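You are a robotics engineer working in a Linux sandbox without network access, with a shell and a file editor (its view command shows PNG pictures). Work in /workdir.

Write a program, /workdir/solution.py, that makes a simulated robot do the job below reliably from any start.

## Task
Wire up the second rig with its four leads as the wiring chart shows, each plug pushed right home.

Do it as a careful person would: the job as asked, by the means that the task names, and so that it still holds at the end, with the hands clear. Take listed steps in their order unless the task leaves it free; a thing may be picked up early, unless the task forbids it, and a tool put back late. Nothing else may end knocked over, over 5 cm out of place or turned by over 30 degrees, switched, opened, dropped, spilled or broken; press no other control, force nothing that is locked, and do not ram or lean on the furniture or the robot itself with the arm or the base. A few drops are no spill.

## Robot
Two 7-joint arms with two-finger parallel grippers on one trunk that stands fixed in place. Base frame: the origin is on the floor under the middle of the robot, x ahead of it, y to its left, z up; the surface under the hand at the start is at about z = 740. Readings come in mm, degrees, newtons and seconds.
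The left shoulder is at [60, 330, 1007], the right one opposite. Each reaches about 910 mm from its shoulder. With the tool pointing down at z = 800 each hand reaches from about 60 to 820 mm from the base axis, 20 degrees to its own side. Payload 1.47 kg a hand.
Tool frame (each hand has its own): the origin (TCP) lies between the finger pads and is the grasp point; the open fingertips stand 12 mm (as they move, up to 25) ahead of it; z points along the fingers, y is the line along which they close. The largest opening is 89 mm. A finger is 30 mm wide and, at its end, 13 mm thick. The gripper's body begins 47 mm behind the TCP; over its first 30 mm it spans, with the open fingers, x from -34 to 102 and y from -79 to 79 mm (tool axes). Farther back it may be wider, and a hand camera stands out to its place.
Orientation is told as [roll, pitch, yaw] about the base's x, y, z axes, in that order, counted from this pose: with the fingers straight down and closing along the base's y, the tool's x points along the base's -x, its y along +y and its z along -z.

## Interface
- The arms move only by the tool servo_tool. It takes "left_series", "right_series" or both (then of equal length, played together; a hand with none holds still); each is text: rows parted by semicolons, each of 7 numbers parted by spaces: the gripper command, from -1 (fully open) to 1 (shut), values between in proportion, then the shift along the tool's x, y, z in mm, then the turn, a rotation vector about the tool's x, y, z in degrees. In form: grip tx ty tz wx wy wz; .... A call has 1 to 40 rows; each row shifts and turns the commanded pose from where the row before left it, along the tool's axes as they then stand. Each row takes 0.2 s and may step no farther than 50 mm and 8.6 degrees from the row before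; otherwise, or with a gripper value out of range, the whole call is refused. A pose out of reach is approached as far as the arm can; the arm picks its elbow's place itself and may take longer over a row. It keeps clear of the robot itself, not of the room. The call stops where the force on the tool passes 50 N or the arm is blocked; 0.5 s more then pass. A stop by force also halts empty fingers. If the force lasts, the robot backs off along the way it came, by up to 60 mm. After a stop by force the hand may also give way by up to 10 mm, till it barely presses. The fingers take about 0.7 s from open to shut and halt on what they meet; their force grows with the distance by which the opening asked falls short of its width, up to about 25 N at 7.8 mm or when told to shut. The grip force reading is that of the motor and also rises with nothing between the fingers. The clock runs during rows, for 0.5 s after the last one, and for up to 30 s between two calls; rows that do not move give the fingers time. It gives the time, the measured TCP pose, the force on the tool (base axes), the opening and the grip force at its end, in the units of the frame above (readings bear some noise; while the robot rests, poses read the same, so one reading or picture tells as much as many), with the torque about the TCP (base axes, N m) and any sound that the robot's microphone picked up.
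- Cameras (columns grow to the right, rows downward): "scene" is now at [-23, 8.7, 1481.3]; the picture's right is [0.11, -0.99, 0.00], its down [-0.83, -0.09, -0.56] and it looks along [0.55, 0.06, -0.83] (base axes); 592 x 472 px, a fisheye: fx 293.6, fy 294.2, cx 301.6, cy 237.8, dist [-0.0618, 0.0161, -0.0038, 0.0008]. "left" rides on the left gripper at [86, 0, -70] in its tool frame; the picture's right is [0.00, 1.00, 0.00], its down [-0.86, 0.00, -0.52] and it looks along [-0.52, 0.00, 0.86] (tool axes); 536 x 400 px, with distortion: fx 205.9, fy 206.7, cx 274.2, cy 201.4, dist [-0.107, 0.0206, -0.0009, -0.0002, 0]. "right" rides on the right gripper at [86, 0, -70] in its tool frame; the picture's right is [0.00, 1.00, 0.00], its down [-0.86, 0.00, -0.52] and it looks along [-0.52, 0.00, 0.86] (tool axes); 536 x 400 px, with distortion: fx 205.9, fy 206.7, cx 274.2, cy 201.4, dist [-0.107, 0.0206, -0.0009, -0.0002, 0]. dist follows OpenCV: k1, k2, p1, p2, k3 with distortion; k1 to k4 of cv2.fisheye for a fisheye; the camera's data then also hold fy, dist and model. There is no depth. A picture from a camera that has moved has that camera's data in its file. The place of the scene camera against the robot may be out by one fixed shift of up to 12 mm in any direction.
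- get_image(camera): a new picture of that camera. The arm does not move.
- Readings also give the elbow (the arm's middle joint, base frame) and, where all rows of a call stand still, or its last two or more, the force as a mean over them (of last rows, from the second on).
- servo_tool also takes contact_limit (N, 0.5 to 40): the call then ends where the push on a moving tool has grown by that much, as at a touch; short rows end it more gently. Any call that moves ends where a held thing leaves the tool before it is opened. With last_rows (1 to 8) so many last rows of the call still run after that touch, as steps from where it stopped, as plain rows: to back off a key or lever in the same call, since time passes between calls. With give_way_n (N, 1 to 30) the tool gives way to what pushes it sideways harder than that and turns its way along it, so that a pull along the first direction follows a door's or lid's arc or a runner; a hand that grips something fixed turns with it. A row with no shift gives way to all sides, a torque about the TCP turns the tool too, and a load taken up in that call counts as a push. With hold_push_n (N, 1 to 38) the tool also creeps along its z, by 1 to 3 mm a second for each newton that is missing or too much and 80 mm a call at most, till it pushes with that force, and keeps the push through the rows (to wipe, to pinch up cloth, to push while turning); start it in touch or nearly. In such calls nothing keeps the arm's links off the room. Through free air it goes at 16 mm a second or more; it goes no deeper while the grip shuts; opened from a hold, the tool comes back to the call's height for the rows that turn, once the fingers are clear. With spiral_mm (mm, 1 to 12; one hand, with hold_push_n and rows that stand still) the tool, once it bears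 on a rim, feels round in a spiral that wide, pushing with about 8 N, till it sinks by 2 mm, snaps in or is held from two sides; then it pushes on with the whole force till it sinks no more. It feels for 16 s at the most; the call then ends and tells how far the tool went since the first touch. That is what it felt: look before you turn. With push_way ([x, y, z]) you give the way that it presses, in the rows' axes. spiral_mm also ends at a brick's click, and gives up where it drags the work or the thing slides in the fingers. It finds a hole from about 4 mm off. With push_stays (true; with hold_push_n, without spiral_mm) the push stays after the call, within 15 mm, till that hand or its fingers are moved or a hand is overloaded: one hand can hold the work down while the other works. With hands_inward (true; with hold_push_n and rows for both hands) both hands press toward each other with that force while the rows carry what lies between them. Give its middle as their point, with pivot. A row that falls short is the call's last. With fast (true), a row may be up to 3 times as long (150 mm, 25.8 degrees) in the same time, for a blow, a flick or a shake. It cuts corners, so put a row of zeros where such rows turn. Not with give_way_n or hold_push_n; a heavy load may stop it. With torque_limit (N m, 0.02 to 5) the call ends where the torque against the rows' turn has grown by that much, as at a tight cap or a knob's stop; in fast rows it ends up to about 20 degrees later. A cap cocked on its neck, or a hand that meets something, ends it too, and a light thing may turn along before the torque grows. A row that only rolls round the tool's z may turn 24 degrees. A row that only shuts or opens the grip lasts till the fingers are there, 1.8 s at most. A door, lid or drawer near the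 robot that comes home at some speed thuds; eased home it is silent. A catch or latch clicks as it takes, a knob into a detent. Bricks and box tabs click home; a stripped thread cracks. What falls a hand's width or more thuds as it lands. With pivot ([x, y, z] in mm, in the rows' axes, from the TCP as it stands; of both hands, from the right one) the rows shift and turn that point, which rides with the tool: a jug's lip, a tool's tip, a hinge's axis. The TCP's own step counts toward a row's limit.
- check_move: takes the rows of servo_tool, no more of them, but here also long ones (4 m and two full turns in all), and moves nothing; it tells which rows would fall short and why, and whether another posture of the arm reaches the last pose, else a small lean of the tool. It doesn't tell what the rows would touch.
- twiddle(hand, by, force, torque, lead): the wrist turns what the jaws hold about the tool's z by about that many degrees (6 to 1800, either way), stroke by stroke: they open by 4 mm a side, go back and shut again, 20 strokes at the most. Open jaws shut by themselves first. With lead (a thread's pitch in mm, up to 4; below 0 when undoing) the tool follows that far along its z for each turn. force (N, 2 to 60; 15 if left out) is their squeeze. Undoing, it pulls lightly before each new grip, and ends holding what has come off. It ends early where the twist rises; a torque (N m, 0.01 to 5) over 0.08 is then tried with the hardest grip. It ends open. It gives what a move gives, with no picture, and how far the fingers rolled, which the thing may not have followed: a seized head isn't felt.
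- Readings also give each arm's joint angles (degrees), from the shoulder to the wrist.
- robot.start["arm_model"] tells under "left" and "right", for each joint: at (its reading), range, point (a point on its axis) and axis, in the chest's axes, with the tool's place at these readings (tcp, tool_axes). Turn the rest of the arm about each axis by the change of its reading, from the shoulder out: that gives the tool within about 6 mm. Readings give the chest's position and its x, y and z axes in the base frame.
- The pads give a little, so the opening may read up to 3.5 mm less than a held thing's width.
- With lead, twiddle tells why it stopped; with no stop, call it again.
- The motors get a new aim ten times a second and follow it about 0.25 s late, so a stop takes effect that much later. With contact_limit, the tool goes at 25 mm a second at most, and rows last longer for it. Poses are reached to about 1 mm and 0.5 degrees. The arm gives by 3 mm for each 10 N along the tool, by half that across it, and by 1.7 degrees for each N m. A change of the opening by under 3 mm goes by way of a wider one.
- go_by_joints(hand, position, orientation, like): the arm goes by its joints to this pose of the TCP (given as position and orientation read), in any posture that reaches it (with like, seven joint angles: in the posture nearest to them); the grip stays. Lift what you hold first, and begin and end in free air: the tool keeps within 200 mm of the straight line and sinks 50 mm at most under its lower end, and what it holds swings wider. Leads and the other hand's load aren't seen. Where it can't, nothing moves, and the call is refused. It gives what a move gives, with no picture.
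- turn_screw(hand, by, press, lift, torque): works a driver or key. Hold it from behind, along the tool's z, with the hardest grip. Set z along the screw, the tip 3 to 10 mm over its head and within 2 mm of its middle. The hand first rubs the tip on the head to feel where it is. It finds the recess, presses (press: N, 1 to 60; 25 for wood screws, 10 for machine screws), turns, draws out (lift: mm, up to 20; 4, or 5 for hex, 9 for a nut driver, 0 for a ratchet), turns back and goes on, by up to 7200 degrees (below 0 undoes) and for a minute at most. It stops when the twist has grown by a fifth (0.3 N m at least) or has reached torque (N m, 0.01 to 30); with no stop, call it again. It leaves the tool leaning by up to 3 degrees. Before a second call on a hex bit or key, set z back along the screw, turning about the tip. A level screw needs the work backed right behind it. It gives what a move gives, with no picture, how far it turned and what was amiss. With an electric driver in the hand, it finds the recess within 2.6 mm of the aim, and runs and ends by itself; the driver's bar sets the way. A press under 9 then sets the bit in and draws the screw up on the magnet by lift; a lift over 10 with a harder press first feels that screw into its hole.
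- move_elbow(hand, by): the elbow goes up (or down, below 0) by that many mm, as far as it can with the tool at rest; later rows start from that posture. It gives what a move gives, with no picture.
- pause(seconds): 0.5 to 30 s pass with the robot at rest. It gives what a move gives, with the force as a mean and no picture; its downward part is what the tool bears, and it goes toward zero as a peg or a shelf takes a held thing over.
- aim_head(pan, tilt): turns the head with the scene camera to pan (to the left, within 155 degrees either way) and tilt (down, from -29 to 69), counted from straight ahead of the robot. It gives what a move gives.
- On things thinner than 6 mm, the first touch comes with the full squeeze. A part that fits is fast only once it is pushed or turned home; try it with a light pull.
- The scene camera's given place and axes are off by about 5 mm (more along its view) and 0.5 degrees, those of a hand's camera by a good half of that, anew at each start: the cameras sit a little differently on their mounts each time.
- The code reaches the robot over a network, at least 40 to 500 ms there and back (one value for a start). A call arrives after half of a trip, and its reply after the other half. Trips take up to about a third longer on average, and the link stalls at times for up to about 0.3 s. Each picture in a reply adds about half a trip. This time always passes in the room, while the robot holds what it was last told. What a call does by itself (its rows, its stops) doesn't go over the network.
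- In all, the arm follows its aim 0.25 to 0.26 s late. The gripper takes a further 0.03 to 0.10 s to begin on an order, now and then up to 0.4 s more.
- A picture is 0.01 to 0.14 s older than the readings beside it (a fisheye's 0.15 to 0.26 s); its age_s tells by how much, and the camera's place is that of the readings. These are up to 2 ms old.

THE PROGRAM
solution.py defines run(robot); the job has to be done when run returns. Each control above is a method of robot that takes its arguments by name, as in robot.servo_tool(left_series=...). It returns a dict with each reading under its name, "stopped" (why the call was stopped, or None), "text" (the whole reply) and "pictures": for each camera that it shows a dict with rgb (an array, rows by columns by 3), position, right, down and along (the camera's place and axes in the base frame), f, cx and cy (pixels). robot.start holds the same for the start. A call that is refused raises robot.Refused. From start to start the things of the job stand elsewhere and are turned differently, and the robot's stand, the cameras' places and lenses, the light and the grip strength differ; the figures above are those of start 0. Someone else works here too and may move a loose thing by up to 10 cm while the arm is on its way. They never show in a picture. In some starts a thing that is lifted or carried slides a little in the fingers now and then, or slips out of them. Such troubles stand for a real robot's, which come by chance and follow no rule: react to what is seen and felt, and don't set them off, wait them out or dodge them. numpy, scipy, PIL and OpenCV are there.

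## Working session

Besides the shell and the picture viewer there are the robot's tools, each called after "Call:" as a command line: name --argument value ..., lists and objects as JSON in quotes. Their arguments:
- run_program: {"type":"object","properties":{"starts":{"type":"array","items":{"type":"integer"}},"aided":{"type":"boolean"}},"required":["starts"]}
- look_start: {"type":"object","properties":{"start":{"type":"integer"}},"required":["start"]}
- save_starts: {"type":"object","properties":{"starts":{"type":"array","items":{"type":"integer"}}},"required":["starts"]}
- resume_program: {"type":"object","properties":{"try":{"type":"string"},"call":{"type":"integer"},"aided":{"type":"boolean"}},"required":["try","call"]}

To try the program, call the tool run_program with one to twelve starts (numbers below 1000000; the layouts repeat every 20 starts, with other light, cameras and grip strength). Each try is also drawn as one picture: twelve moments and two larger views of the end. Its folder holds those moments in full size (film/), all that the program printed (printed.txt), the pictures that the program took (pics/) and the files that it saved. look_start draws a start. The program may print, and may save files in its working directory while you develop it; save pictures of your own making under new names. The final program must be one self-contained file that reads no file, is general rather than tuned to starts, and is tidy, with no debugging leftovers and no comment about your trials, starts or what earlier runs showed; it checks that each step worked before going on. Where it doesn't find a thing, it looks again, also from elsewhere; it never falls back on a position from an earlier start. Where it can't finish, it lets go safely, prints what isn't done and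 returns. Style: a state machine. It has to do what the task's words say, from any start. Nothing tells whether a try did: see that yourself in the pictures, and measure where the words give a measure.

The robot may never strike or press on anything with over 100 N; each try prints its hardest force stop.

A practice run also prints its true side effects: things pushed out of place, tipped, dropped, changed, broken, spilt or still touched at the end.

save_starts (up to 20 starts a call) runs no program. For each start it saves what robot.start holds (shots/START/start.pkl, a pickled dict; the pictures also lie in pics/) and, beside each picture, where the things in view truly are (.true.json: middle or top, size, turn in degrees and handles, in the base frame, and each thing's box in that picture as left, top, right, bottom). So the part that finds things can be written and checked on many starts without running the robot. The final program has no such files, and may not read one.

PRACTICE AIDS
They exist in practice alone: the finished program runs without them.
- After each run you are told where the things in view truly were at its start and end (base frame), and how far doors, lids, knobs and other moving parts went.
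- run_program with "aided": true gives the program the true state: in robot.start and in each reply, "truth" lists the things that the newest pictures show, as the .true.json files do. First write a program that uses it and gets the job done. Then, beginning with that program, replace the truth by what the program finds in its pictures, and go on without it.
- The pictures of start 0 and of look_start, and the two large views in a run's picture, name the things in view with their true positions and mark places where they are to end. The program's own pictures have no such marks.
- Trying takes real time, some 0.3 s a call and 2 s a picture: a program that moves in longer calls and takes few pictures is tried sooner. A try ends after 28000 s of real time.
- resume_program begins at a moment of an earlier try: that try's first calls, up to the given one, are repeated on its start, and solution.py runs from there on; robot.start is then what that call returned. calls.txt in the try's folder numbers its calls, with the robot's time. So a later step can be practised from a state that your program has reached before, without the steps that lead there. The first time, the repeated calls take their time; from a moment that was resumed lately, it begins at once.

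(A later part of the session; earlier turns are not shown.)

```bash
cd /workdir && wc -l src/*.py && cat src/10_head.py src/20_view.py src/30_rig.py
```

```text
   97 src/10_head.py
   91 src/20_view.py
  121 src/30_rig.py
  151 src/40_leads.py
  170 src/50_plan.py
  134 src/60_arms.py
  383 src/70_job.py
   51 src/90_dev.py
 1198 total
"""Wires up the second rig: eight plugs of four leads go into the sockets that the chart names.

The hand cameras first measure the sockets, and with them their own seats on the hands. Then, plug
by plug, the table is mapped, a plug is chosen, gripped from above, carried level to its socket and
pushed until it snaps home. Units are mm, degrees and newtons, in the base frame.
"""
import functools
from collections import Counter
from contextlib import suppress
from dataclasses import dataclass, replace

import cv2
import numpy as np
from scipy.ndimage import gaussian_filter1d, map_coordinates
from scipy.optimize import least_squares, minimize
from scipy.spatial.transform import Rotation


@dataclass(frozen=True)
class Shape:
    """A kind of plug: its moulded body, its metal tip and the hole that takes it."""
    width: float
    height: float
    length: float
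    tip: float
    hole: tuple

    @property
    def flat(self):
        return self.width > self.height


USB = Shape(17, 10, 26, 10, (13.5, 6))
BARREL = Shape(12, 12, 28, 9, (6.5, 6.5))
JACK = Shape(12, 12, 28, 13, (4.5, 4.5))

# The wiring chart, and the plugs on each lead.
CHART = {
    "red": ("supply OUT", "driver POWER"),
    "blue": ("driver DATA", "computer ARM"),
    "yellow": ("computer KEYS", "keypad OUT"),
    "white": ("computer CAM", "camera OUT"),
}
SHAPES = {"red": BARREL, "blue": USB, "yellow": JACK, "white": USB}

# The build of the rig, counted to the left along its front from the middle of the row of boxes.
PANEL = {
    "supply OUT": (263, BARREL), "driver POWER": (184, BARREL), "driver DATA": (128, USB),
    "computer ARM": (54, USB), "computer SPARE": (6, USB), "computer KEYS": (-42, JACK),
    "computer CAM": (-90, USB), "keypad OUT": (-174, JACK), "camera OUT": (-264, USB),
}
BOXES = {"blue": (156, 108), "green": (-174, 72), "orange": (-264, 68)}
BOX_HEIGHT, BOX_DEPTH = 56, 60
SOCKET_HEIGHT = 26
PLATE = (23.5, 15.5)
BENCH_SPAN, BENCH_DEPTH = (-420, 355), 310
TABLE_GUESS = 740

CABLE_WIDTH = 3.5
GRIP_BEHIND_FRONT = 21
LEAST_MATCH = 0.5
TOLERATED_CLUTTER = 50
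PUSH = 18
MOST_ROUNDS = 45

STIFFNESS = 2.3
SHOULDER = (60, 330)
ARM_REACH = 740
WRIST_RANGE = (-50, 190)
UP = np.array([0.0, 0.0, 1.0])
HANDS = {"left": 1, "right": -1}


class Setback(Exception):
    """A step did not do what it should have."""


def heading(yaw):
    """The level unit vectors along a yaw and to its left."""
    c, s = np.cos(np.radians(yaw)), np.sin(np.radians(yaw))
    return np.array([c, s, 0.0]), np.array([-s, c, 0.0])


def wrap(angle):
    return (angle + 180) % 360 - 180


def attitude(yaw=0.0, pitch=0.0, roll=0.0):
    """The tool's axes, as columns, for an orientation as the robot tells it."""
    return Rotation.from_euler("xyz", [roll, pitch, yaw], degrees=True).as_matrix() @ np.diag([-1.0, 1, -1])


def fingertip(opening):
    """How far the fingertips stand ahead of the TCP."""
    return float(np.interp(opening, [0, 18, 31, 45, 67, 89], [24.8, 25.2, 24.9, 23.6, 19.7, 12.3]))


# ---------------------------------------------------------------------------------------- cameras

class View:
    """A hand camera's picture, with the place it was taken from."""

    def __init__(self, picture, tcp, tool, opening, seat):
        self.picture = picture
        self.rgb = np.asarray(picture["rgb"], np.float32)
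        self.tcp, self.tool, self.opening = tcp, tool, opening
        self.reseat(seat)

    def reseat(self, seat):
        """Corrects the camera's given place by a shift and a turn in its own axes."""
        axes = np.array([self.picture[k] for k in ("right", "down", "along")], float)
        self.eye = np.asarray(self.picture["position"], float) + seat[:3] @ axes
        self.axes = Rotation.from_rotvec(seat[3:], degrees=True).as_matrix() @ axes

    def project(self, points):
        local = (points - self.eye) @ self.axes.T
        depth = np.maximum(local[..., 2], 1e-3)
        a, b = np.clip(local[..., 0] / depth, -3, 3), np.clip(local[..., 1] / depth, -3, 3)
        k1, k2, p1, p2, k3 = self.picture["dist"]
        r2 = a * a + b * b
        gain = 1 + r2 * (k1 + r2 * (k2 + r2 * k3))
        u = a * gain + 2 * p1 * a * b + p2 * (r2 + 2 * a * a)
        v = b * gain + 2 * p2 * a * b + p1 * (r2 + 2 * b * b)
        return np.stack([u * self.picture["f"] + self.picture["cx"],
                         v * self.picture["fy"] + self.picture["cy"]], -1)

    def unhidden(self, points):
        """Whether the line of sight to each point misses the hand's own fingers and body."""
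        eye = (self.eye - self.tcp) @ self.tool
        sight = (points - self.eye) @ self.tool
        forward = np.maximum(-sight[..., 0], 1e-3)
        near, far = (np.minimum((eye[0] - x) / forward, 1) for x in (17, -17))
        above_tips = fingertip(self.opening) + 2 - (eye[2] + near * sight[..., 2])
        beside = np.abs(eye[1] + near * sight[..., 1]) - self.opening / 2
        between = np.abs(eye[1] + far * sight[..., 1]) < self.opening / 2 - 1
        clear = (above_tips < 0) | (near >= 1) | between | (beside > 16 + 1.3 * above_tips)
        return clear & (forward < 2.1 * sight[..., 2])

    def sample(self, points):
        """The colours at a grid of points in space, and which of them are in sight."""
        pixels = self.project(points).astype(np.float32)
        colours = cv2.remap(self.rgb, pixels[..., 0], pixels[..., 1], cv2.INTER_CUBIC,
                            borderMode=cv2.BORDER_REPLICATE)
        inside = ((pixels > 1) & (pixels < np.array(self.rgb.shape[1::-1]) - 2)).all(-1)
        return np.maximum(colours, 0), inside & self.unhidden(points)


class Sheet:
    """A rectangular grid of points in space: the rows run along one axis, the columns along the other."""

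    def __init__(self, origin, row_axis, row_span, column_axis, column_span, step):
        self.origin, self.step = np.asarray(origin, float), step
        self.axes = np.array([row_axis, column_axis], float)
        self.low = np.array([row_span[0], column_span[0]], float)
        self.rows = np.arange(row_span[0], row_span[1] + step / 2, step)
        self.columns = np.arange(column_span[0], column_span[1] + step / 2, step)
        self.points = self.origin + self.rows[:, None, None] * self.axes[0] + self.columns[:, None] * self.axes[1]

    def point(self, cell):
        return self.origin + (self.low + np.asarray(cell) * self.step) @ self.axes

    def cell(self, points):
        return ((points - self.origin) @ self.axes.T - self.low) / self.step


def mosaic(views, sheet):
    """A sheet's colours, each from the nearest view that has it in sight, and which ones were seen."""
    colours = np.zeros(sheet.points.shape, np.float32)
    nearest = np.full(sheet.points.shape[:2], np.inf)
    for view in views:
        sampled, seen = view.sample(sheet.points)
        distance = np.linalg.norm(sheet.points - view.eye, axis=-1)
        better = seen & (distance < nearest)
        colours[better], nearest[better] = sampled[better], distance[better]
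    return colours, np.isfinite(nearest)


def summit(score):
    """The highest cell of a map, to a fraction of a cell, and its height."""
    row, column = np.unravel_index(np.argmax(score), score.shape)
    cell = np.array([row, column], float)
    for axis, line in enumerate((score[:, column], score[row])):
        i = int(cell[axis])
        if 0 < i < len(line) - 1:
            cell[axis] += (line[i + 1] - line[i - 1]) / (2 * max(2 * line[i] - line[i - 1] - line[i + 1], 1e-9))
    return cell, float(score[row, column])


# ---------------------------------------------------------------------------------------- the rig

class Rig:
    """The row of boxes: the middle of its front at the sockets' height, and its sockets."""

    def __init__(self, middle, yaw):
        self.middle, self.yaw = np.asarray(middle, float), yaw
        self.inward, self.left = heading(yaw)
        self.table = self.middle[2] - SOCKET_HEIGHT
        self.sockets = {name: self.middle + along * self.left for name, (along, _) in PANEL.items()}

    def place(self, before, along, height):
        """The point so far before the front, so far left of its middle and so high over the table."""
        return self.middle - before * self.inward + along * self.left + (height - SOCKET_HEIGHT) * UP

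    def before(self, points):
        return (self.middle - points) @ self.inward

    def along(self, points):
        return (points - self.middle) @ self.left


def find_rig(views):
    """Finds the rig roughly by the tops of its blue, green and orange boxes."""
    sheet = Sheet([0, 0, TABLE_GUESS + BOX_HEIGHT], [1, 0, 0], (330, 900), [0, 1, 0], (-600, 600), 3)
    colours, seen = mosaic(views, sheet)
    r, g, b = np.moveaxis(colours / np.median(colours[seen], axis=0), -1, 0)
    total = np.maximum(np.maximum(r, g), b) + 0.15
    masks = {"blue": (b - r > 0.5 * total) & (b - g > 0.25 * total),
             "green": (g - r > 0.3 * total) & (g - b > 0.15 * total),
             "orange": (r - g > 0.3 * total) & (g - b > 0.12 * total)}
    masks = {colour: cv2.morphologyEx(mask.astype(np.float32), cv2.MORPH_CLOSE, np.ones((9, 9)))
             for colour, mask in masks.items()}
    offsets = np.stack(np.meshgrid(np.arange(-66, 67), np.arange(-110, 111), indexing="ij"), -1) * sheet.step
    best = (0.0, None)
    for yaw in range(-24, 25, 2):
        depth, along = (offsets @ axis[:2] for axis in heading(yaw))
        scores = []
        for colour, (middle, width) in BOXES.items():
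            aside = np.abs(along - middle) - width / 2
            top = (aside < 0) & (depth > 0) & (depth < BOX_DEPTH)
            rim = (aside < 12) & (depth > 0) & (depth < BOX_DEPTH + 15) & ~top
            kernel = (top / top.sum() - 0.7 * rim / rim.sum()).astype(np.float32)
            scores.append(cv2.filter2D(masks[colour], -1, kernel, borderType=cv2.BORDER_CONSTANT))
        cell, score = summit(np.mean(scores, axis=0))
        if score > best[0]:
            best = (score, Rig(sheet.point(cell) + (SOCKET_HEIGHT - BOX_HEIGHT) * UP, yaw))
    return best[1] if best[0] > 0.35 else None


def soft_box(sheet, height, width):
    """A rectangle about a sheet's origin, with edges a millimetre wide."""
    return np.outer(np.clip(height / 2 - np.abs(sheet.rows) + 0.5, 0, 1),
                    np.clip(width / 2 - np.abs(sheet.columns) + 0.5, 0, 1))


def find_socket(view, rig, name, slack):
    """The pixel of a socket, found as a pale plate with a dark hole within slack mm of its place."""
    place, shape = rig.sockets[name], PANEL[name][1]
    sight = place - view.eye
    if sight @ rig.inward < 0.45 * np.linalg.norm(sight) or np.linalg.norm(sight) > 270:
        return None
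    high, wide, step = PLATE[1] / 2 + 3.25, PLATE[0] / 2 + 4.25, 1 / 3
    model = Sheet(place, UP, (-high, high), rig.left, (-wide, wide), step)
    if shape.flat:
        hole = soft_box(model, shape.hole[1], shape.hole[0])
    else:
        hole = np.clip(shape.hole[0] / 2 + 0.5 - np.hypot(model.rows[:, None], model.columns), 0, 1)
    template = cv2.GaussianBlur((soft_box(model, PLATE[1], PLATE[0]) - hole).astype(np.float32), (0, 0), 1.5)
    sheet = Sheet(place, UP, (-high - slack, high + slack), rig.left, (-wide - slack, wide + slack), step)
    colours, seen = view.sample(sheet.points)
    corner, score = summit(cv2.matchTemplate(colours.min(-1), template, cv2.TM_CCOEFF_NORMED))
    row, column = np.round(corner).astype(int)
    if score < 0.7 or not seen[row:row + template.shape[0], column:column + template.shape[1]].all():
        return None
    return view.project(sheet.point(corner + (np.array(template.shape) - 1) / 2))


def measure_rig(rig, views, seats, slack):
    """Fits the sockets and the cameras' seats to all sightings; views are (hand, view) pairs.

    Returns the measured rig and, for each socket, the number of sightings that agree with it.
    """
    names = list(PANEL)
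    sightings = []
    for hand, view in views:
        found = [(i, find_socket(view, rig, name, slack)) for i, name in enumerate(names)]
        found = [(i, pixel) for i, pixel in found if pixel is not None]
        if found:
            sightings.append((hand, view, [i for i, _ in found], np.array([pixel for _, pixel in found])))

    def unpack(x):
        fitted = Rig(x[:3], x[3])
        sockets = np.array(list(fitted.sockets.values())) + x[16:].reshape(-1, 3)
        return fitted, sockets, dict(zip(HANDS, x[4:16].reshape(2, 6)))

    def misses(x):
        _, sockets, trial = unpack(x)
        for hand, view, indices, pixels in sightings:
            view.reseat(trial[hand])
            yield indices, view.project(sockets[indices]) - pixels

    def residuals(x):
        priors = [(x[:4] - start[:4]) / [30, 30, 5, 10], x[4:16] / np.tile([3, 3, 3, 0.4, 0.4, 0.4], 2), x[16:] / 0.4]
        return np.concatenate([miss.ravel() / 0.25 for _, miss in misses(x)] + priors)

    start = np.concatenate([rig.middle, [rig.yaw], *seats.values(), np.zeros(3 * len(names))])
    solution = least_squares(residuals, start, loss="soft_l1", f_scale=1.5).x
    fitted, sockets, trial = unpack(solution)
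    fitted.sockets = dict(zip(names, sockets))
    support = dict.fromkeys(names, 0)
    for indices, miss in misses(solution):
        for i, pixels in zip(indices, np.linalg.norm(miss, axis=1)):
            support[names[i]] += int(pixels < 1)
    seats.update(trial)
    for hand, view in views:
        view.reseat(seats[hand])
    return fitted, support
```

```bash
cd /workdir && cat src/40_leads.py src/50_plan.py
```

```text
# --------------------------------------------------------------------------------------- the leads

@dataclass
class Plug:
    """A plug: the middle of its body and the way its tip points."""
    colour: str
    centre: np.ndarray
    yaw: float
    score: float = 1.0

    @property
    def shape(self):
        return SHAPES[self.colour]

    def point(self, ahead, aside=0.0):
        forward, left = heading(self.yaw)
        return self.centre + np.multiply.outer(ahead, forward) + np.multiply.outer(aside, left)


def ramp(values, low, high):
    return np.clip((values - low) / (high - low), 0, 1).astype(np.float32)


class Plan:
    """How much of each lead's colour one view shows, drawn on a level sheet over the table."""

    def __init__(self, view, rig, height=6, reach=300):
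        self.eye, self.found = view.eye, {}
        span = np.clip(rig.along(view.eye) + np.array([-reach, reach]), *BENCH_SPAN)
        self.sheet = Sheet(rig.place(0, 0, height), rig.inward, (-BENCH_DEPTH, -2), rig.left, span, 1)
        colours, self.seen = view.sample(self.sheet.points)
        tint = np.median(colours[self.seen], axis=0)
        balanced = colours * (tint.mean() / tint)
        table = self.table_brightness(balanced, tint.mean())
        headroom = np.clip(245 - table, 25, table)
        # A hue counts only if it shows both as taken and balanced: a clipped white has no tint.
        hues = np.minimum(self.hues(colours), self.hues(balanced)) / table
        # Edges are sharper in brightness than in hue, so a patch must also differ from the table in that.
        brighter = (balanced.max(-1) - table) / headroom
        cover = ramp(np.maximum(brighter, 1 - balanced.min(-1) / table), 0.25, 0.7) * self.seen
        self.inks = {}
        for colour, hue in zip(("red", "blue", "yellow"), hues):
            strongest = np.maximum(cv2.dilate(hue.astype(np.float32), np.ones((15, 15))), 0.3)
            glossy = ramp(brighter, 0.5, 0.8) * ramp(hue, 0.12, 0.22)
            self.inks[colour] = cover * np.maximum(ramp(hue / strongest, 0.25, 0.6), glossy)
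        hueless = 1 - cv2.dilate(ramp(hues.max(0), 0.1, 0.22), np.ones((3, 3)))
        self.inks["white"] = ramp((colours.min(-1) - table) / headroom, 0.2, 0.6) * hueless * self.seen

    @staticmethod
    def hues(colours):
        r, g, b = np.moveaxis(colours, -1, 0)
        return np.array([r - g - 1.5 * np.maximum(g - b, 0), b - r, np.minimum(r, g) - b])

    def table_brightness(self, balanced, typical):
        """The brightness of the bare table at each cell, shadows included."""
        grey = balanced.mean(-1).astype(np.float32)
        plain = self.seen & (np.ptp(balanced, axis=-1) < 0.15 * grey + 6)
        table = np.full_like(grey, typical)
        for sigma, margin in ((25, 1.5), (12, 1.25), (8, 1.15)):
            weight = (plain & (grey < margin * table)).astype(np.float32)
            table = ((cv2.GaussianBlur(grey * weight, (0, 0), sigma) + 0.01 * table)
                     / (cv2.GaussianBlur(weight, (0, 0), sigma) + 0.01))
        return np.maximum(table, 0.4 * typical)

    def read(self, layer, points):
        """A layer's values where the lines of sight through some points meet the sheet."""
        sight = points - self.eye
        cells = self.sheet.cell(self.eye + sight * (self.sheet.origin[2] - self.eye[2]) / sight[..., 2:])
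        return map_coordinates(layer, np.moveaxis(cells, -1, 0), order=1, output=np.float32)

    def distance(self, plug):
        """How far off this view is from a plug; far more if part of the plug is out of sight."""
        in_sight = self.read(self.seen.astype(np.float32), plug.point(np.arange(-25, 16, 5))).mean()
        return np.linalg.norm(plug.centre - self.eye) / max(in_sight, 0.01) ** 2

    def fit(self, guess, turns):
        """The plug that matches the picture best near a guess, trying the given turns first."""
        ahead, aside, weights = outline(guess.colour)

        def moved(change):
            return Plug(guess.colour, guess.centre + [change[0], change[1], 0], wrap(guess.yaw + 3 * change[2]))

        def misfit(change):
            return -float(weights @ self.read(self.inks[guess.colour], moved(change).point(ahead, aside)))

        start = min((np.array([0, 0, turn / 3]) for turn in turns), key=misfit)
        simplex = start + np.vstack([np.zeros(3), 2.5 * np.eye(3)])
        best = minimize(misfit, start, method="Nelder-Mead",
                        options={"initial_simplex": simplex, "xatol": 0.1, "fatol": 1e-3})
        return replace(moved(best.x), score=-best.fun)

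    def plugs(self, colour):
        """The plugs of a colour that lie in sight, the best matches first."""
        if colour in self.found:
            return self.found[colour]
        body = cv2.GaussianBlur(self.inks[colour], (0, 0), SHAPES[colour].width / 2.5)
        found = []
        for _ in range(10):
            cell, strength = summit(body)
            if strength < 0.4:
                break
            cv2.circle(body, (round(cell[1]), round(cell[0])), 14, 0, -1)
            plug = self.fit(Plug(colour, self.sheet.point(cell), 0), range(0, 360, 10))
            found += [plug, self.fit(plug, [180])]
        self.found[colour] = distinct(plug for plug in found if plug.score > LEAST_MATCH)
        return self.found[colour]


@functools.cache
def outline(colour):
    """Points on and around a plug, with weights that add up to 1 over a perfect match."""
    shape = SHAPES[colour]
    ahead, aside = np.meshgrid(np.arange(-45, 40, 1.25), np.arange(-15, 15.1, 1.25))
    front, side, beside = ahead - shape.length / 2, np.abs(aside) - shape.width / 2, np.abs(aside)
    back = -ahead - shape.length / 2
    tip = (front < shape.tip + 1) & (beside < shape.hole[0] / 2 + 1) & (colour == "white")
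    parts = [
        (0.8, (front < 0) & (back < 0) & (side < 0)),
        (0.2, (back > 1) & (back < 25) & (beside < 1.5)),
        (-0.5, (front < 0) & (back < 0) & (side > 1) & (side < 6)),
        (-0.25, (front > 0) & (front < 6) & (side < 0) & ~tip),
        (-0.2, (back > 0) & (back < 6) & (side < 0) & (beside > 4)),
        (-0.15, (front > shape.tip + 2) & (front < shape.tip + 12) & (beside < 2)),
    ]
    weights = sum(weight * part / max(part.sum(), 1) for weight, part in parts)
    return ahead[weights != 0], aside[weights != 0], weights[weights != 0]


def nearest(plans, plug):
    return min(plans, key=lambda plan: plan.distance(plug))


def find_plugs(plans, colour):
    """The plugs of a colour, each as told by a view that sees its place about as well as any."""
    found = []
    for plan in plans:
        for plug in plan.plugs(colour):
            if plan.distance(plug) < 1.1 * nearest(plans, plug).distance(plug):
                found.append(plug)
    return distinct(found)


def distinct(plugs):
    """The best of each group of plugs that are one and the same."""
    kept = []
    for plug in sorted(plugs, key=lambda plug: -plug.score):
        if all(np.linalg.norm((plug.centre - other.centre)[:2]) > 14 for other in kept):
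            kept.append(plug)
    return kept


# ----------------------------------------------------------------------------------------- planning

@dataclass
class Grip:
    """Where the fingers take a plug or its cable, and how wide it is there."""
    centre: np.ndarray
    yaw: float
    width: float
    cost: float

    @property
    def opening(self):
        return self.width + 11


@dataclass
class Move:
    """Takes a plug to its socket or, given a spot, only to a better place on the table."""
    hand: str
    plug: Plug
    socket: str
    grip: Grip
    tool_yaw: float
    cost: float
    spot: Plug = None


def follow_cable(plan, plug):
    """Points 8 mm apart on the cable that leaves a plug, each with the yaw that leads back to the plug."""
    point, yaw, trail = plug.point(-plug.shape.length / 2 - 8), plug.yaw, []
    for _ in range(14):
        trail.append((point, yaw))
        turns = np.arange(-24, 25, 4)
        reaches = np.arange(3, 19, 3)[:, None]
        inks = [plan.read(plan.inks[plug.colour], point - reaches * heading(yaw + turn)[0]).mean() for turn in turns]
        if max(inks) < 0.1:
            break
        yaw += float(np.average(turns, weights=np.power(inks, 4)))
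        point = point - 8 * heading(yaw)[0]
    return trail


class Clutter:
    """A map of all that is in the way of the fingers about one plug, lying or hanging over the table."""

    def __init__(self, plans, rig, plug, trail, reach):
        self.sheet = Sheet(plug.centre, rig.inward, (-reach, reach), rig.left, (-reach, reach), 2)
        heights = np.arange(2, SOCKET_HEIGHT + 3, 4) + rig.table - plug.centre[2]
        points = self.sheet.points + heights[:, None, None, None] * UP
        least = np.full(points.shape[:-1], np.inf)
        for plan in plans:
            seen = plan.read(plan.seen.astype(np.float32), points) > 0.99
            least[seen] = np.minimum(least, plan.read(self.others(plan, plug, trail), points))[seen]
        self.map = ramp(np.where(np.isfinite(least), least, 0).max(0), 0.2, 0.4)

    @staticmethod
    def others(plan, plug, trail):
        """A view's ink but for that of the plug itself and the start of its cable."""
        def stroke(points, width):
            cells = np.round(plan.sheet.cell(np.array(points))[:, ::-1]).astype(np.int32)
            return cv2.polylines(np.ones(plan.seen.shape, np.float32), [cells], False, 0, int(width))

        shape, slant = plug.shape, np.linalg.norm((plug.centre - plan.eye)[:2]) / (plan.eye - plug.centre)[2]
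        body = stroke(plug.point(np.array([-0.4, 0.4]) * shape.length), shape.width + 10 + 8 * slant)
        tip = stroke(plug.point(np.array([-0.3 * shape.length, 0.5 * shape.length + shape.tip - 3])), shape.width + 2)
        own = body * tip * stroke([plug.centre] + [point for point, _ in trail], 14)
        inks = [ink * (own if colour == plug.colour else tip if colour == "white" else 1)
                for colour, ink in plan.inks.items()]
        return cv2.dilate(np.max(inks, axis=0), np.ones((3, 3)))

    def under(self, centres, yaw, opening, margin=0):
        """How many square millimetres of it the fingers would meet, those between them counted most."""
        ahead, aside = np.meshgrid(np.arange(-16 - margin, 17 + margin, 2),
                                   np.linspace(-1, 1, 31) * (opening / 2 + 14 + margin))
        weights = np.where(np.abs(aside) < opening / 2 + 6 + margin, 1, 0.25) * 2 * (aside[1, 0] - aside[0, 0])
        forward, left = heading(yaw)
        points = centres[..., None, None, :] + ahead[..., None] * forward + aside[..., None] * left
        cells = np.moveaxis(self.sheet.cell(points), -1, 0)
        return (map_coordinates(self.map, cells, order=1) * weights).sum((-2, -1))


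def clear_of_boxes(rig, grip):
    """Whether the fingers, which widen upward, stay off the boxes."""
    slant = np.radians(grip.yaw - rig.yaw)
    return rig.before(grip.centre) > 17 * abs(np.cos(slant)) + (grip.opening / 2 + 30) * abs(np.sin(slant))


def tool_yaws(hand, yaw, turn, either_way):
    """The tool's yaws for a grip from which the wrist can still make a turn."""
    for tool_yaw in wrap(yaw) + np.arange(-360, 361, 180 if either_way else 360):
        if all(WRIST_RANGE[0] <= HANDS[hand] * end <= WRIST_RANGE[1] for end in (tool_yaw, tool_yaw + turn)):
            yield tool_yaw


def stretch(hand, *places):
    """A cost that grows as a hand has to reach farther from its shoulder."""
    shoulder = np.array([SHOULDER[0], HANDS[hand] * SHOULDER[1]])
    distance = max(np.linalg.norm(place[:2] - shoulder) for place in places)
    return distance / 1000 if distance < ARM_REACH else np.inf


class Planner:
    """Lists what can be done next with the loose plugs, the most promising moves first."""

    def __init__(self, rig, plans, pairs, misses):
        self.rig, self.plans, self.pairs, self.misses = rig, plans, pairs, misses
        self.trails = {socket: follow_cable(nearest(plans, plug), plug) for socket, plug in pairs.items()}
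        self.clutter = {}

    def moves(self):
        for kind, reach in ((self.insertions, 56), (self.shifts, 210)):
            self.clutter = {socket: Clutter(self.plans, self.rig, plug, self.trails[socket], reach)
                            for socket, plug in self.pairs.items()}
            moves = [move for socket, plug in self.pairs.items() for move in kind(socket, plug)
                     if np.isfinite(move.cost)]
            yield from sorted(moves, key=lambda move: move.cost + self.misses[move.socket])

    def grip(self, socket, centre, yaw, width, cost):
        grip = Grip(centre, yaw, width, cost)
        grip.cost += float(self.clutter[socket].under(centre, yaw, grip.opening)) / TOLERATED_CLUTTER
        return grip if clear_of_boxes(self.rig, grip) else replace(grip, cost=np.inf)

    def insertions(self, socket, plug):
        """Moves that take a plug straight to its socket; after two misses it is shifted first."""
        grips = [self.grip(socket, plug.point(plug.shape.length / 2 - GRIP_BEHIND_FRONT - back),
                           plug.yaw, plug.shape.width, back / 25) for back in (0, 3.5, 7)]
        grip = min(grips, key=lambda grip: grip.cost)
        if grip.cost > 1 or self.misses[socket] % 3 == 2:
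            return
        for hand in HANDS:
            for tool_yaw in tool_yaws(hand, plug.yaw, wrap(self.rig.yaw - plug.yaw), False):
                cost = grip.cost + self.hindrance(socket, plug) + stretch(hand, plug.centre, self.rig.sockets[socket])
                yield Move(hand, plug, socket, grip, tool_yaw, cost)

    def hindrance(self, socket, plug):
        """How much the cable from a socket would lie over the plugs that are still loose."""
        lane, cost = self.rig.along(self.rig.sockets[socket]), 0.0
        for other in self.pairs.values():
            if other is not plug:
                along = self.rig.along(other.centre)
                cost += 2 * np.exp(-((along - lane) / 45) ** 2)
                if other.colour == plug.colour:
                    cost += 0.5 + 3 * ((along - lane) * (along - self.rig.along(plug.centre)) < 0)
        return cost

    def shifts(self, socket, plug):
        """Moves that take a plug, by whatever part of it or its cable is free, to a clear spot."""
        spot, shape = self.clear_spot(socket, plug), plug.shape
        grips = [self.grip(socket, plug.point(ahead), plug.yaw, shape.width, abs(ahead) / 60)
                 for ahead in range(-21, 22, 7)]
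        grips += [self.grip(socket, point, yaw, CABLE_WIDTH, 0.6 + i / 25)
                  for i, (point, yaw) in enumerate(self.trails[socket][3:-2])]
        grips = sorted(grips, key=lambda grip: grip.cost)
        skipped = self.misses[socket] // 3
        for grip in grips[skipped:skipped + 4]:
            for hand in HANDS:
                for tool_yaw in tool_yaws(hand, grip.yaw, wrap(spot.yaw - plug.yaw), True):
                    cost = grip.cost + stretch(hand, grip.centre, spot.centre) + abs(tool_yaw) / 900
                    yield Move(hand, plug, socket, grip, tool_yaw, cost, spot)

    def clear_spot(self, socket, plug):
        """Where the plug would be easy to take: pointing at the rig, free, and not far from its socket."""
        spots = Sheet(plug.centre, self.rig.inward, (-140, 140), self.rig.left, (-160, 160), 10).points.reshape(-1, 3)
        before, aside = self.rig.before(spots), self.rig.along(spots) - self.rig.along(self.rig.sockets[socket])
        cost = (self.clutter[socket].under(spots, self.rig.yaw, 28, margin=14) / TOLERATED_CLUTTER
                + np.linalg.norm(spots - plug.centre, axis=1) / 100 + np.abs(aside) / 150)
        cost[(before < 60) | (before > 230) | (np.abs(self.rig.along(spots)) > 290)] = np.inf
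        return Plug(plug.colour, spots[np.argmin(cost)], self.rig.yaw)
```

```bash
cd /workdir && cat src/60_arms.py src/90_dev.py
```

```text
# ---------------------------------------------------------------------------------------- the arms

STILL = np.zeros(6)


class Arms:
    """Moves the hands to poses in the base frame and keeps the newest readings."""

    def __init__(self, robot):
        self.robot, self.reading, self.sounds = robot, dict(robot.start), []
        self.aim = {hand: self.pose(hand) for hand in HANDS}
        self.grip = dict.fromkeys(HANDS, -1.0)
        self.seats = {hand: np.zeros(6) for hand in HANDS}

    def pose(self, hand):
        roll, pitch, yaw = self.reading[f"{hand}_orientation"]
        return np.array(self.reading[f"{hand}_position"], float), attitude(yaw, pitch, roll)

    def yaw(self, hand):
        """The hand's yaw, counted on through the half turn on the side to which its wrist turns far."""
        middle = HANDS[hand] * np.mean(WRIST_RANGE)
        return middle + wrap(self.reading[f"{hand}_orientation"][2] - middle)

    def opening(self, hand):
        return self.reading[f"{hand}_gripper_width"]

    def force(self, hand):
        return np.array(self.reading[f"{hand}_contact_force"], float)

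    def listen(self, reply):
        self.sounds += [line for line in reply["text"].splitlines() if line.startswith("heard")]
        return reply

    def heard(self, sound):
        """Whether a sound came since it was last asked for."""
        matches = [line for line in self.sounds if sound in line]
        self.sounds = [line.replace(sound, "") for line in self.sounds]
        return bool(matches)

    def look(self, hand):
        picture = self.listen(self.robot.get_image(camera=hand))["pictures"][hand]
        return View(picture, *self.pose(hand), self.opening(hand), self.seats[hand])

    def set_opening(self, hand, opening):
        """Sets the opening that the next rows ask for; 0 squeezes."""
        self.grip[hand] = float(np.interp(opening, [0, 10.7, 17.8, 30.7, 44.9, 89], [1, 0.75, 0.6, 0.3, 0, -1]))

    def series(self, hand, rows):
        return {f"{hand}_series": ";".join(" ".join(f"{v:.3f}" for v in (self.grip[hand], *row)) for row in rows)}

    def play(self, rows, **options):
        """Plays each hand's rows, the shorter list filled up with still ones; tells why it was stopped."""
        count = max(map(len, rows.values()))
        for first in range(0, count, 40):
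            series = {}
            for hand, steps in rows.items():
                series.update(self.series(hand, (list(steps) + [STILL] * count)[first:min(first + 40, count)]))
            reply = self.listen(self.robot.servo_tool(**series, **options))
            self.reading.update(reply)
            if reply["stopped"]:
                self.aim.update({hand: self.pose(hand) for hand in rows})
                return reply["stopped"]
        return None

    def work_fingers(self, hand, opening):
        self.set_opening(hand, opening)
        self.play({hand: [STILL] * 3})

    def rows_to(self, hand, poses, speed, turn_speed=35):
        """Rows that lead through the poses, each leg eased in and out."""
        (position, tool), rows = self.aim[hand], []
        for goal, goal_tool in poses:
            shift, turn = goal - position, Rotation.from_matrix(tool.T @ goal_tool).as_rotvec(degrees=True)
            count = int(max(np.linalg.norm(shift) / speed, np.linalg.norm(turn) / turn_speed) / 0.2 * 1.3) + 1
            weights = np.minimum(np.minimum(np.arange(count), np.arange(count)[::-1]) + 0.7, max(count / 5, 0.7))
            for share in weights / weights.sum():
                rows.append(np.concatenate([share * shift @ tool, share * turn]))
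                tool = tool @ Rotation.from_rotvec(share * turn, degrees=True).as_matrix()
            position = goal
        return rows

    def move(self, paths, speed=200):
        """Takes each hand through its list of (position, tool) poses; a hand that falls short is a setback."""
        stopped = self.play({hand: self.rows_to(hand, poses, speed) + [STILL] for hand, poses in paths.items()})
        if stopped:
            raise Setback(f"a move was stopped: {stopped}")
        short = []
        for hand, poses in paths.items():
            (goal, goal_tool), (position, tool) = poses[-1], self.pose(hand)
            slant = Rotation.from_matrix(goal_tool.T @ tool).as_rotvec(degrees=True)
            if np.linalg.norm(position - goal) > 8 or np.linalg.norm(slant) > 4:
                self.aim[hand] = position, tool
                short.append(hand)
            else:
                # Where the hand comes to rest tells, with some scatter, where it is really aimed.
                halfway = Rotation.from_rotvec(slant / 2, degrees=True).as_matrix()
                self.aim[hand] = (goal + position) / 2, goal_tool @ halfway
        if short:
            raise Setback(f"the {short[0]} hand fell short of its pose")

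    def go(self, hand, position, tool, speed=200):
        self.move({hand: [(position, tool)]}, speed)

    def creep(self, hand, position, tool, run_up):
        """Comes to a pose in short steps along a run-up, so that the joints' friction is allowed for."""
        for share in (1, 0.7, 0.45, 0.2, 0):
            self.go(hand, position - share * run_up, tool, 60)

    def feel(self, hand, shift, limit):
        """Shifts a hand slowly until the push on it has grown by the limit; tells whether it touched."""
        position, tool = self.aim[hand]
        count = int(np.linalg.norm(shift) / 3) + 1
        rows = [np.concatenate([shift @ tool / count, np.zeros(3)])] * count
        touched = self.play({hand: rows + [STILL]}, contact_limit=limit) is not None
        share = (self.pose(hand)[0] - position) @ shift / (shift @ shift) if touched else 1
        self.aim[hand] = position + share * shift, tool
        return touched

    def push(self, hand, force, **options):
        """Pushes the way a held plug points; the hand is then aimed beyond its place by as much as the arm gives."""
        position, tool = self.aim[hand]
        self.play({hand: [STILL] * 8}, hold_push_n=force, push_way=[-1, 0, 0], **options)
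        way = -tool[:, 0]
        self.aim[hand] = position + way * ((self.pose(hand)[0] - position - self.force(hand) / STIFFNESS) @ way), tool

    def reaches(self, hand, poses):
        (position, tool), rows = self.aim[hand], []
        for goal, goal_tool in poses:
            turn = Rotation.from_matrix(tool.T @ goal_tool).as_rotvec(degrees=True)
            rows.append(np.concatenate([(goal - position) @ tool, turn]))
            position, tool = goal, goal_tool
        return "short" not in self.robot.check_move(**self.series(hand, rows))["text"]




# ---- development logging
import pickle, time, json, traceback
_log=open('log.txt','w'); _views=[]; _truth={}
def note(*a): print(*a,file=_log,flush=True)
def _f(v,n=1): return '['+' '.join(f'{x:.{n}f}' for x in np.ravel(v))+']'
def _pl(p): return f'{p.colour}{_f(p.centre[:2],0)}{p.yaw:.0f}°s{p.score:.2f}'
class Spy:
    def __init__(s,robot): s.r=robot; s.start=robot.start; s.n=0; s.pics=0; s.clock=0
    def __getattr__(s,name):
        def call(**k):
            rep=getattr(s.r,name)(**k); s.n+=1; s.clock=rep.get('clock',s.clock)
            if name=='servo_tool':
                hs=[h for h in HANDS if h+'_series' in k]
                extra=[l for l in rep['text'].splitlines() if not l.split(':')[0].replace('left_','').replace('right_','') in ('clock','position','orientation','contact_force','wrist_torque','gripper_width','grip_force','joint angles','elbow','chest position','chest axes','head pan, tilt')]
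                note(f"    #{s.n} t{s.clock:.0f}",*[f"{h[0]} {_f(rep[h+'_position'])} {_f(rep[h+'_orientation'])} F{_f(rep[h+'_contact_force'])} w{rep[h+'_gripper_width']} g{rep[h+'_grip_force']}" for h in hs],{a:b for a,b in k.items() if 'series' not in a} or '',' | '.join(extra)[:300])
            elif name=='check_move':
                if 'short' in rep['text']: note(f"    #{s.n} check",rep['text'][:160].replace('\n',' '))
            elif name=='get_image':
                s.pics+=1; s.truth=rep.get('truth')
                note(f"    #{s.n} pic {len(_views)} {k['camera']}",*([f"{t['name'][0]}{_f(t['centre'],0)}{t['yaw']+90:.0f}/{t['tilt']}" for t in s.truth if 'plug' in t['name']] if s.truth else []))
            return rep
        return call
def _wrap(cls,name,after=None):
    f=getattr(cls,name)
    def g(self,*a,**k):
        if after is None: note(name.upper())
        r=f(self,*a,**k)
        if after: after(self,r,*a,**k)
        return r
    g.__name__=name; setattr(cls,name,g)
for _n in 'locate survey inspect choose peer grip shift carry insert press regrip recover finish'.split(): _wrap(Job,_n)
def _keep(arms,v,hand):
    p=dict(v.picture); p['rgb']=cv2.imencode('.png',np.asarray(p['rgb']))[1]
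    _views.append((hand,p,v.tcp,v.tool,v.opening,getattr(arms.robot,'truth',None),arms.robot.n))
_wrap(Arms,'look',_keep)
_wrap(Job,'loose_plugs',lambda j,r: note('  loose',*[f'{s}:{_pl(p)}' for s,p in r.items()]))
_wrap(Job,'gap',lambda j,r: note(f'  gap {r:.1f} off',_f(j.arms.pose(j.move.hand)[0]-j.home())))
_wrap(Job,'occupied',lambda j,r,s,**k: r or note('  not occupied',s,k))
_wrap(Job,'route',lambda j,r,m: note(f'  try {m.hand} {m.socket} {_pl(m.plug)} grip{_f(m.grip.centre[:2],0)} w{m.grip.width} c{m.grip.cost:.2f} tool{m.tool_yaw:.0f} cost{m.cost:.2f}',_pl(m.spot) if m.spot else ''))
_Setback_init=Setback.__init__
def _si(self,m): note('  SETBACK',m); _Setback_init(self,m)
Setback.__init__=_si
def run(robot):
    spy=Spy(robot); job=Job(spy)
    try: job.run()
    except Exception: note(traceback.format_exc()); raise
    finally:
        note('END rounds',job.rounds,'clock',spy.clock,'calls',spy.n,'seated',len(job.seated))
        pickle.dump(dict(views=_views,seats=job.arms.seats,rig=job.rig and (job.rig.middle,job.rig.yaw,job.rig.sockets)),open('data.pkl','wb'))
```

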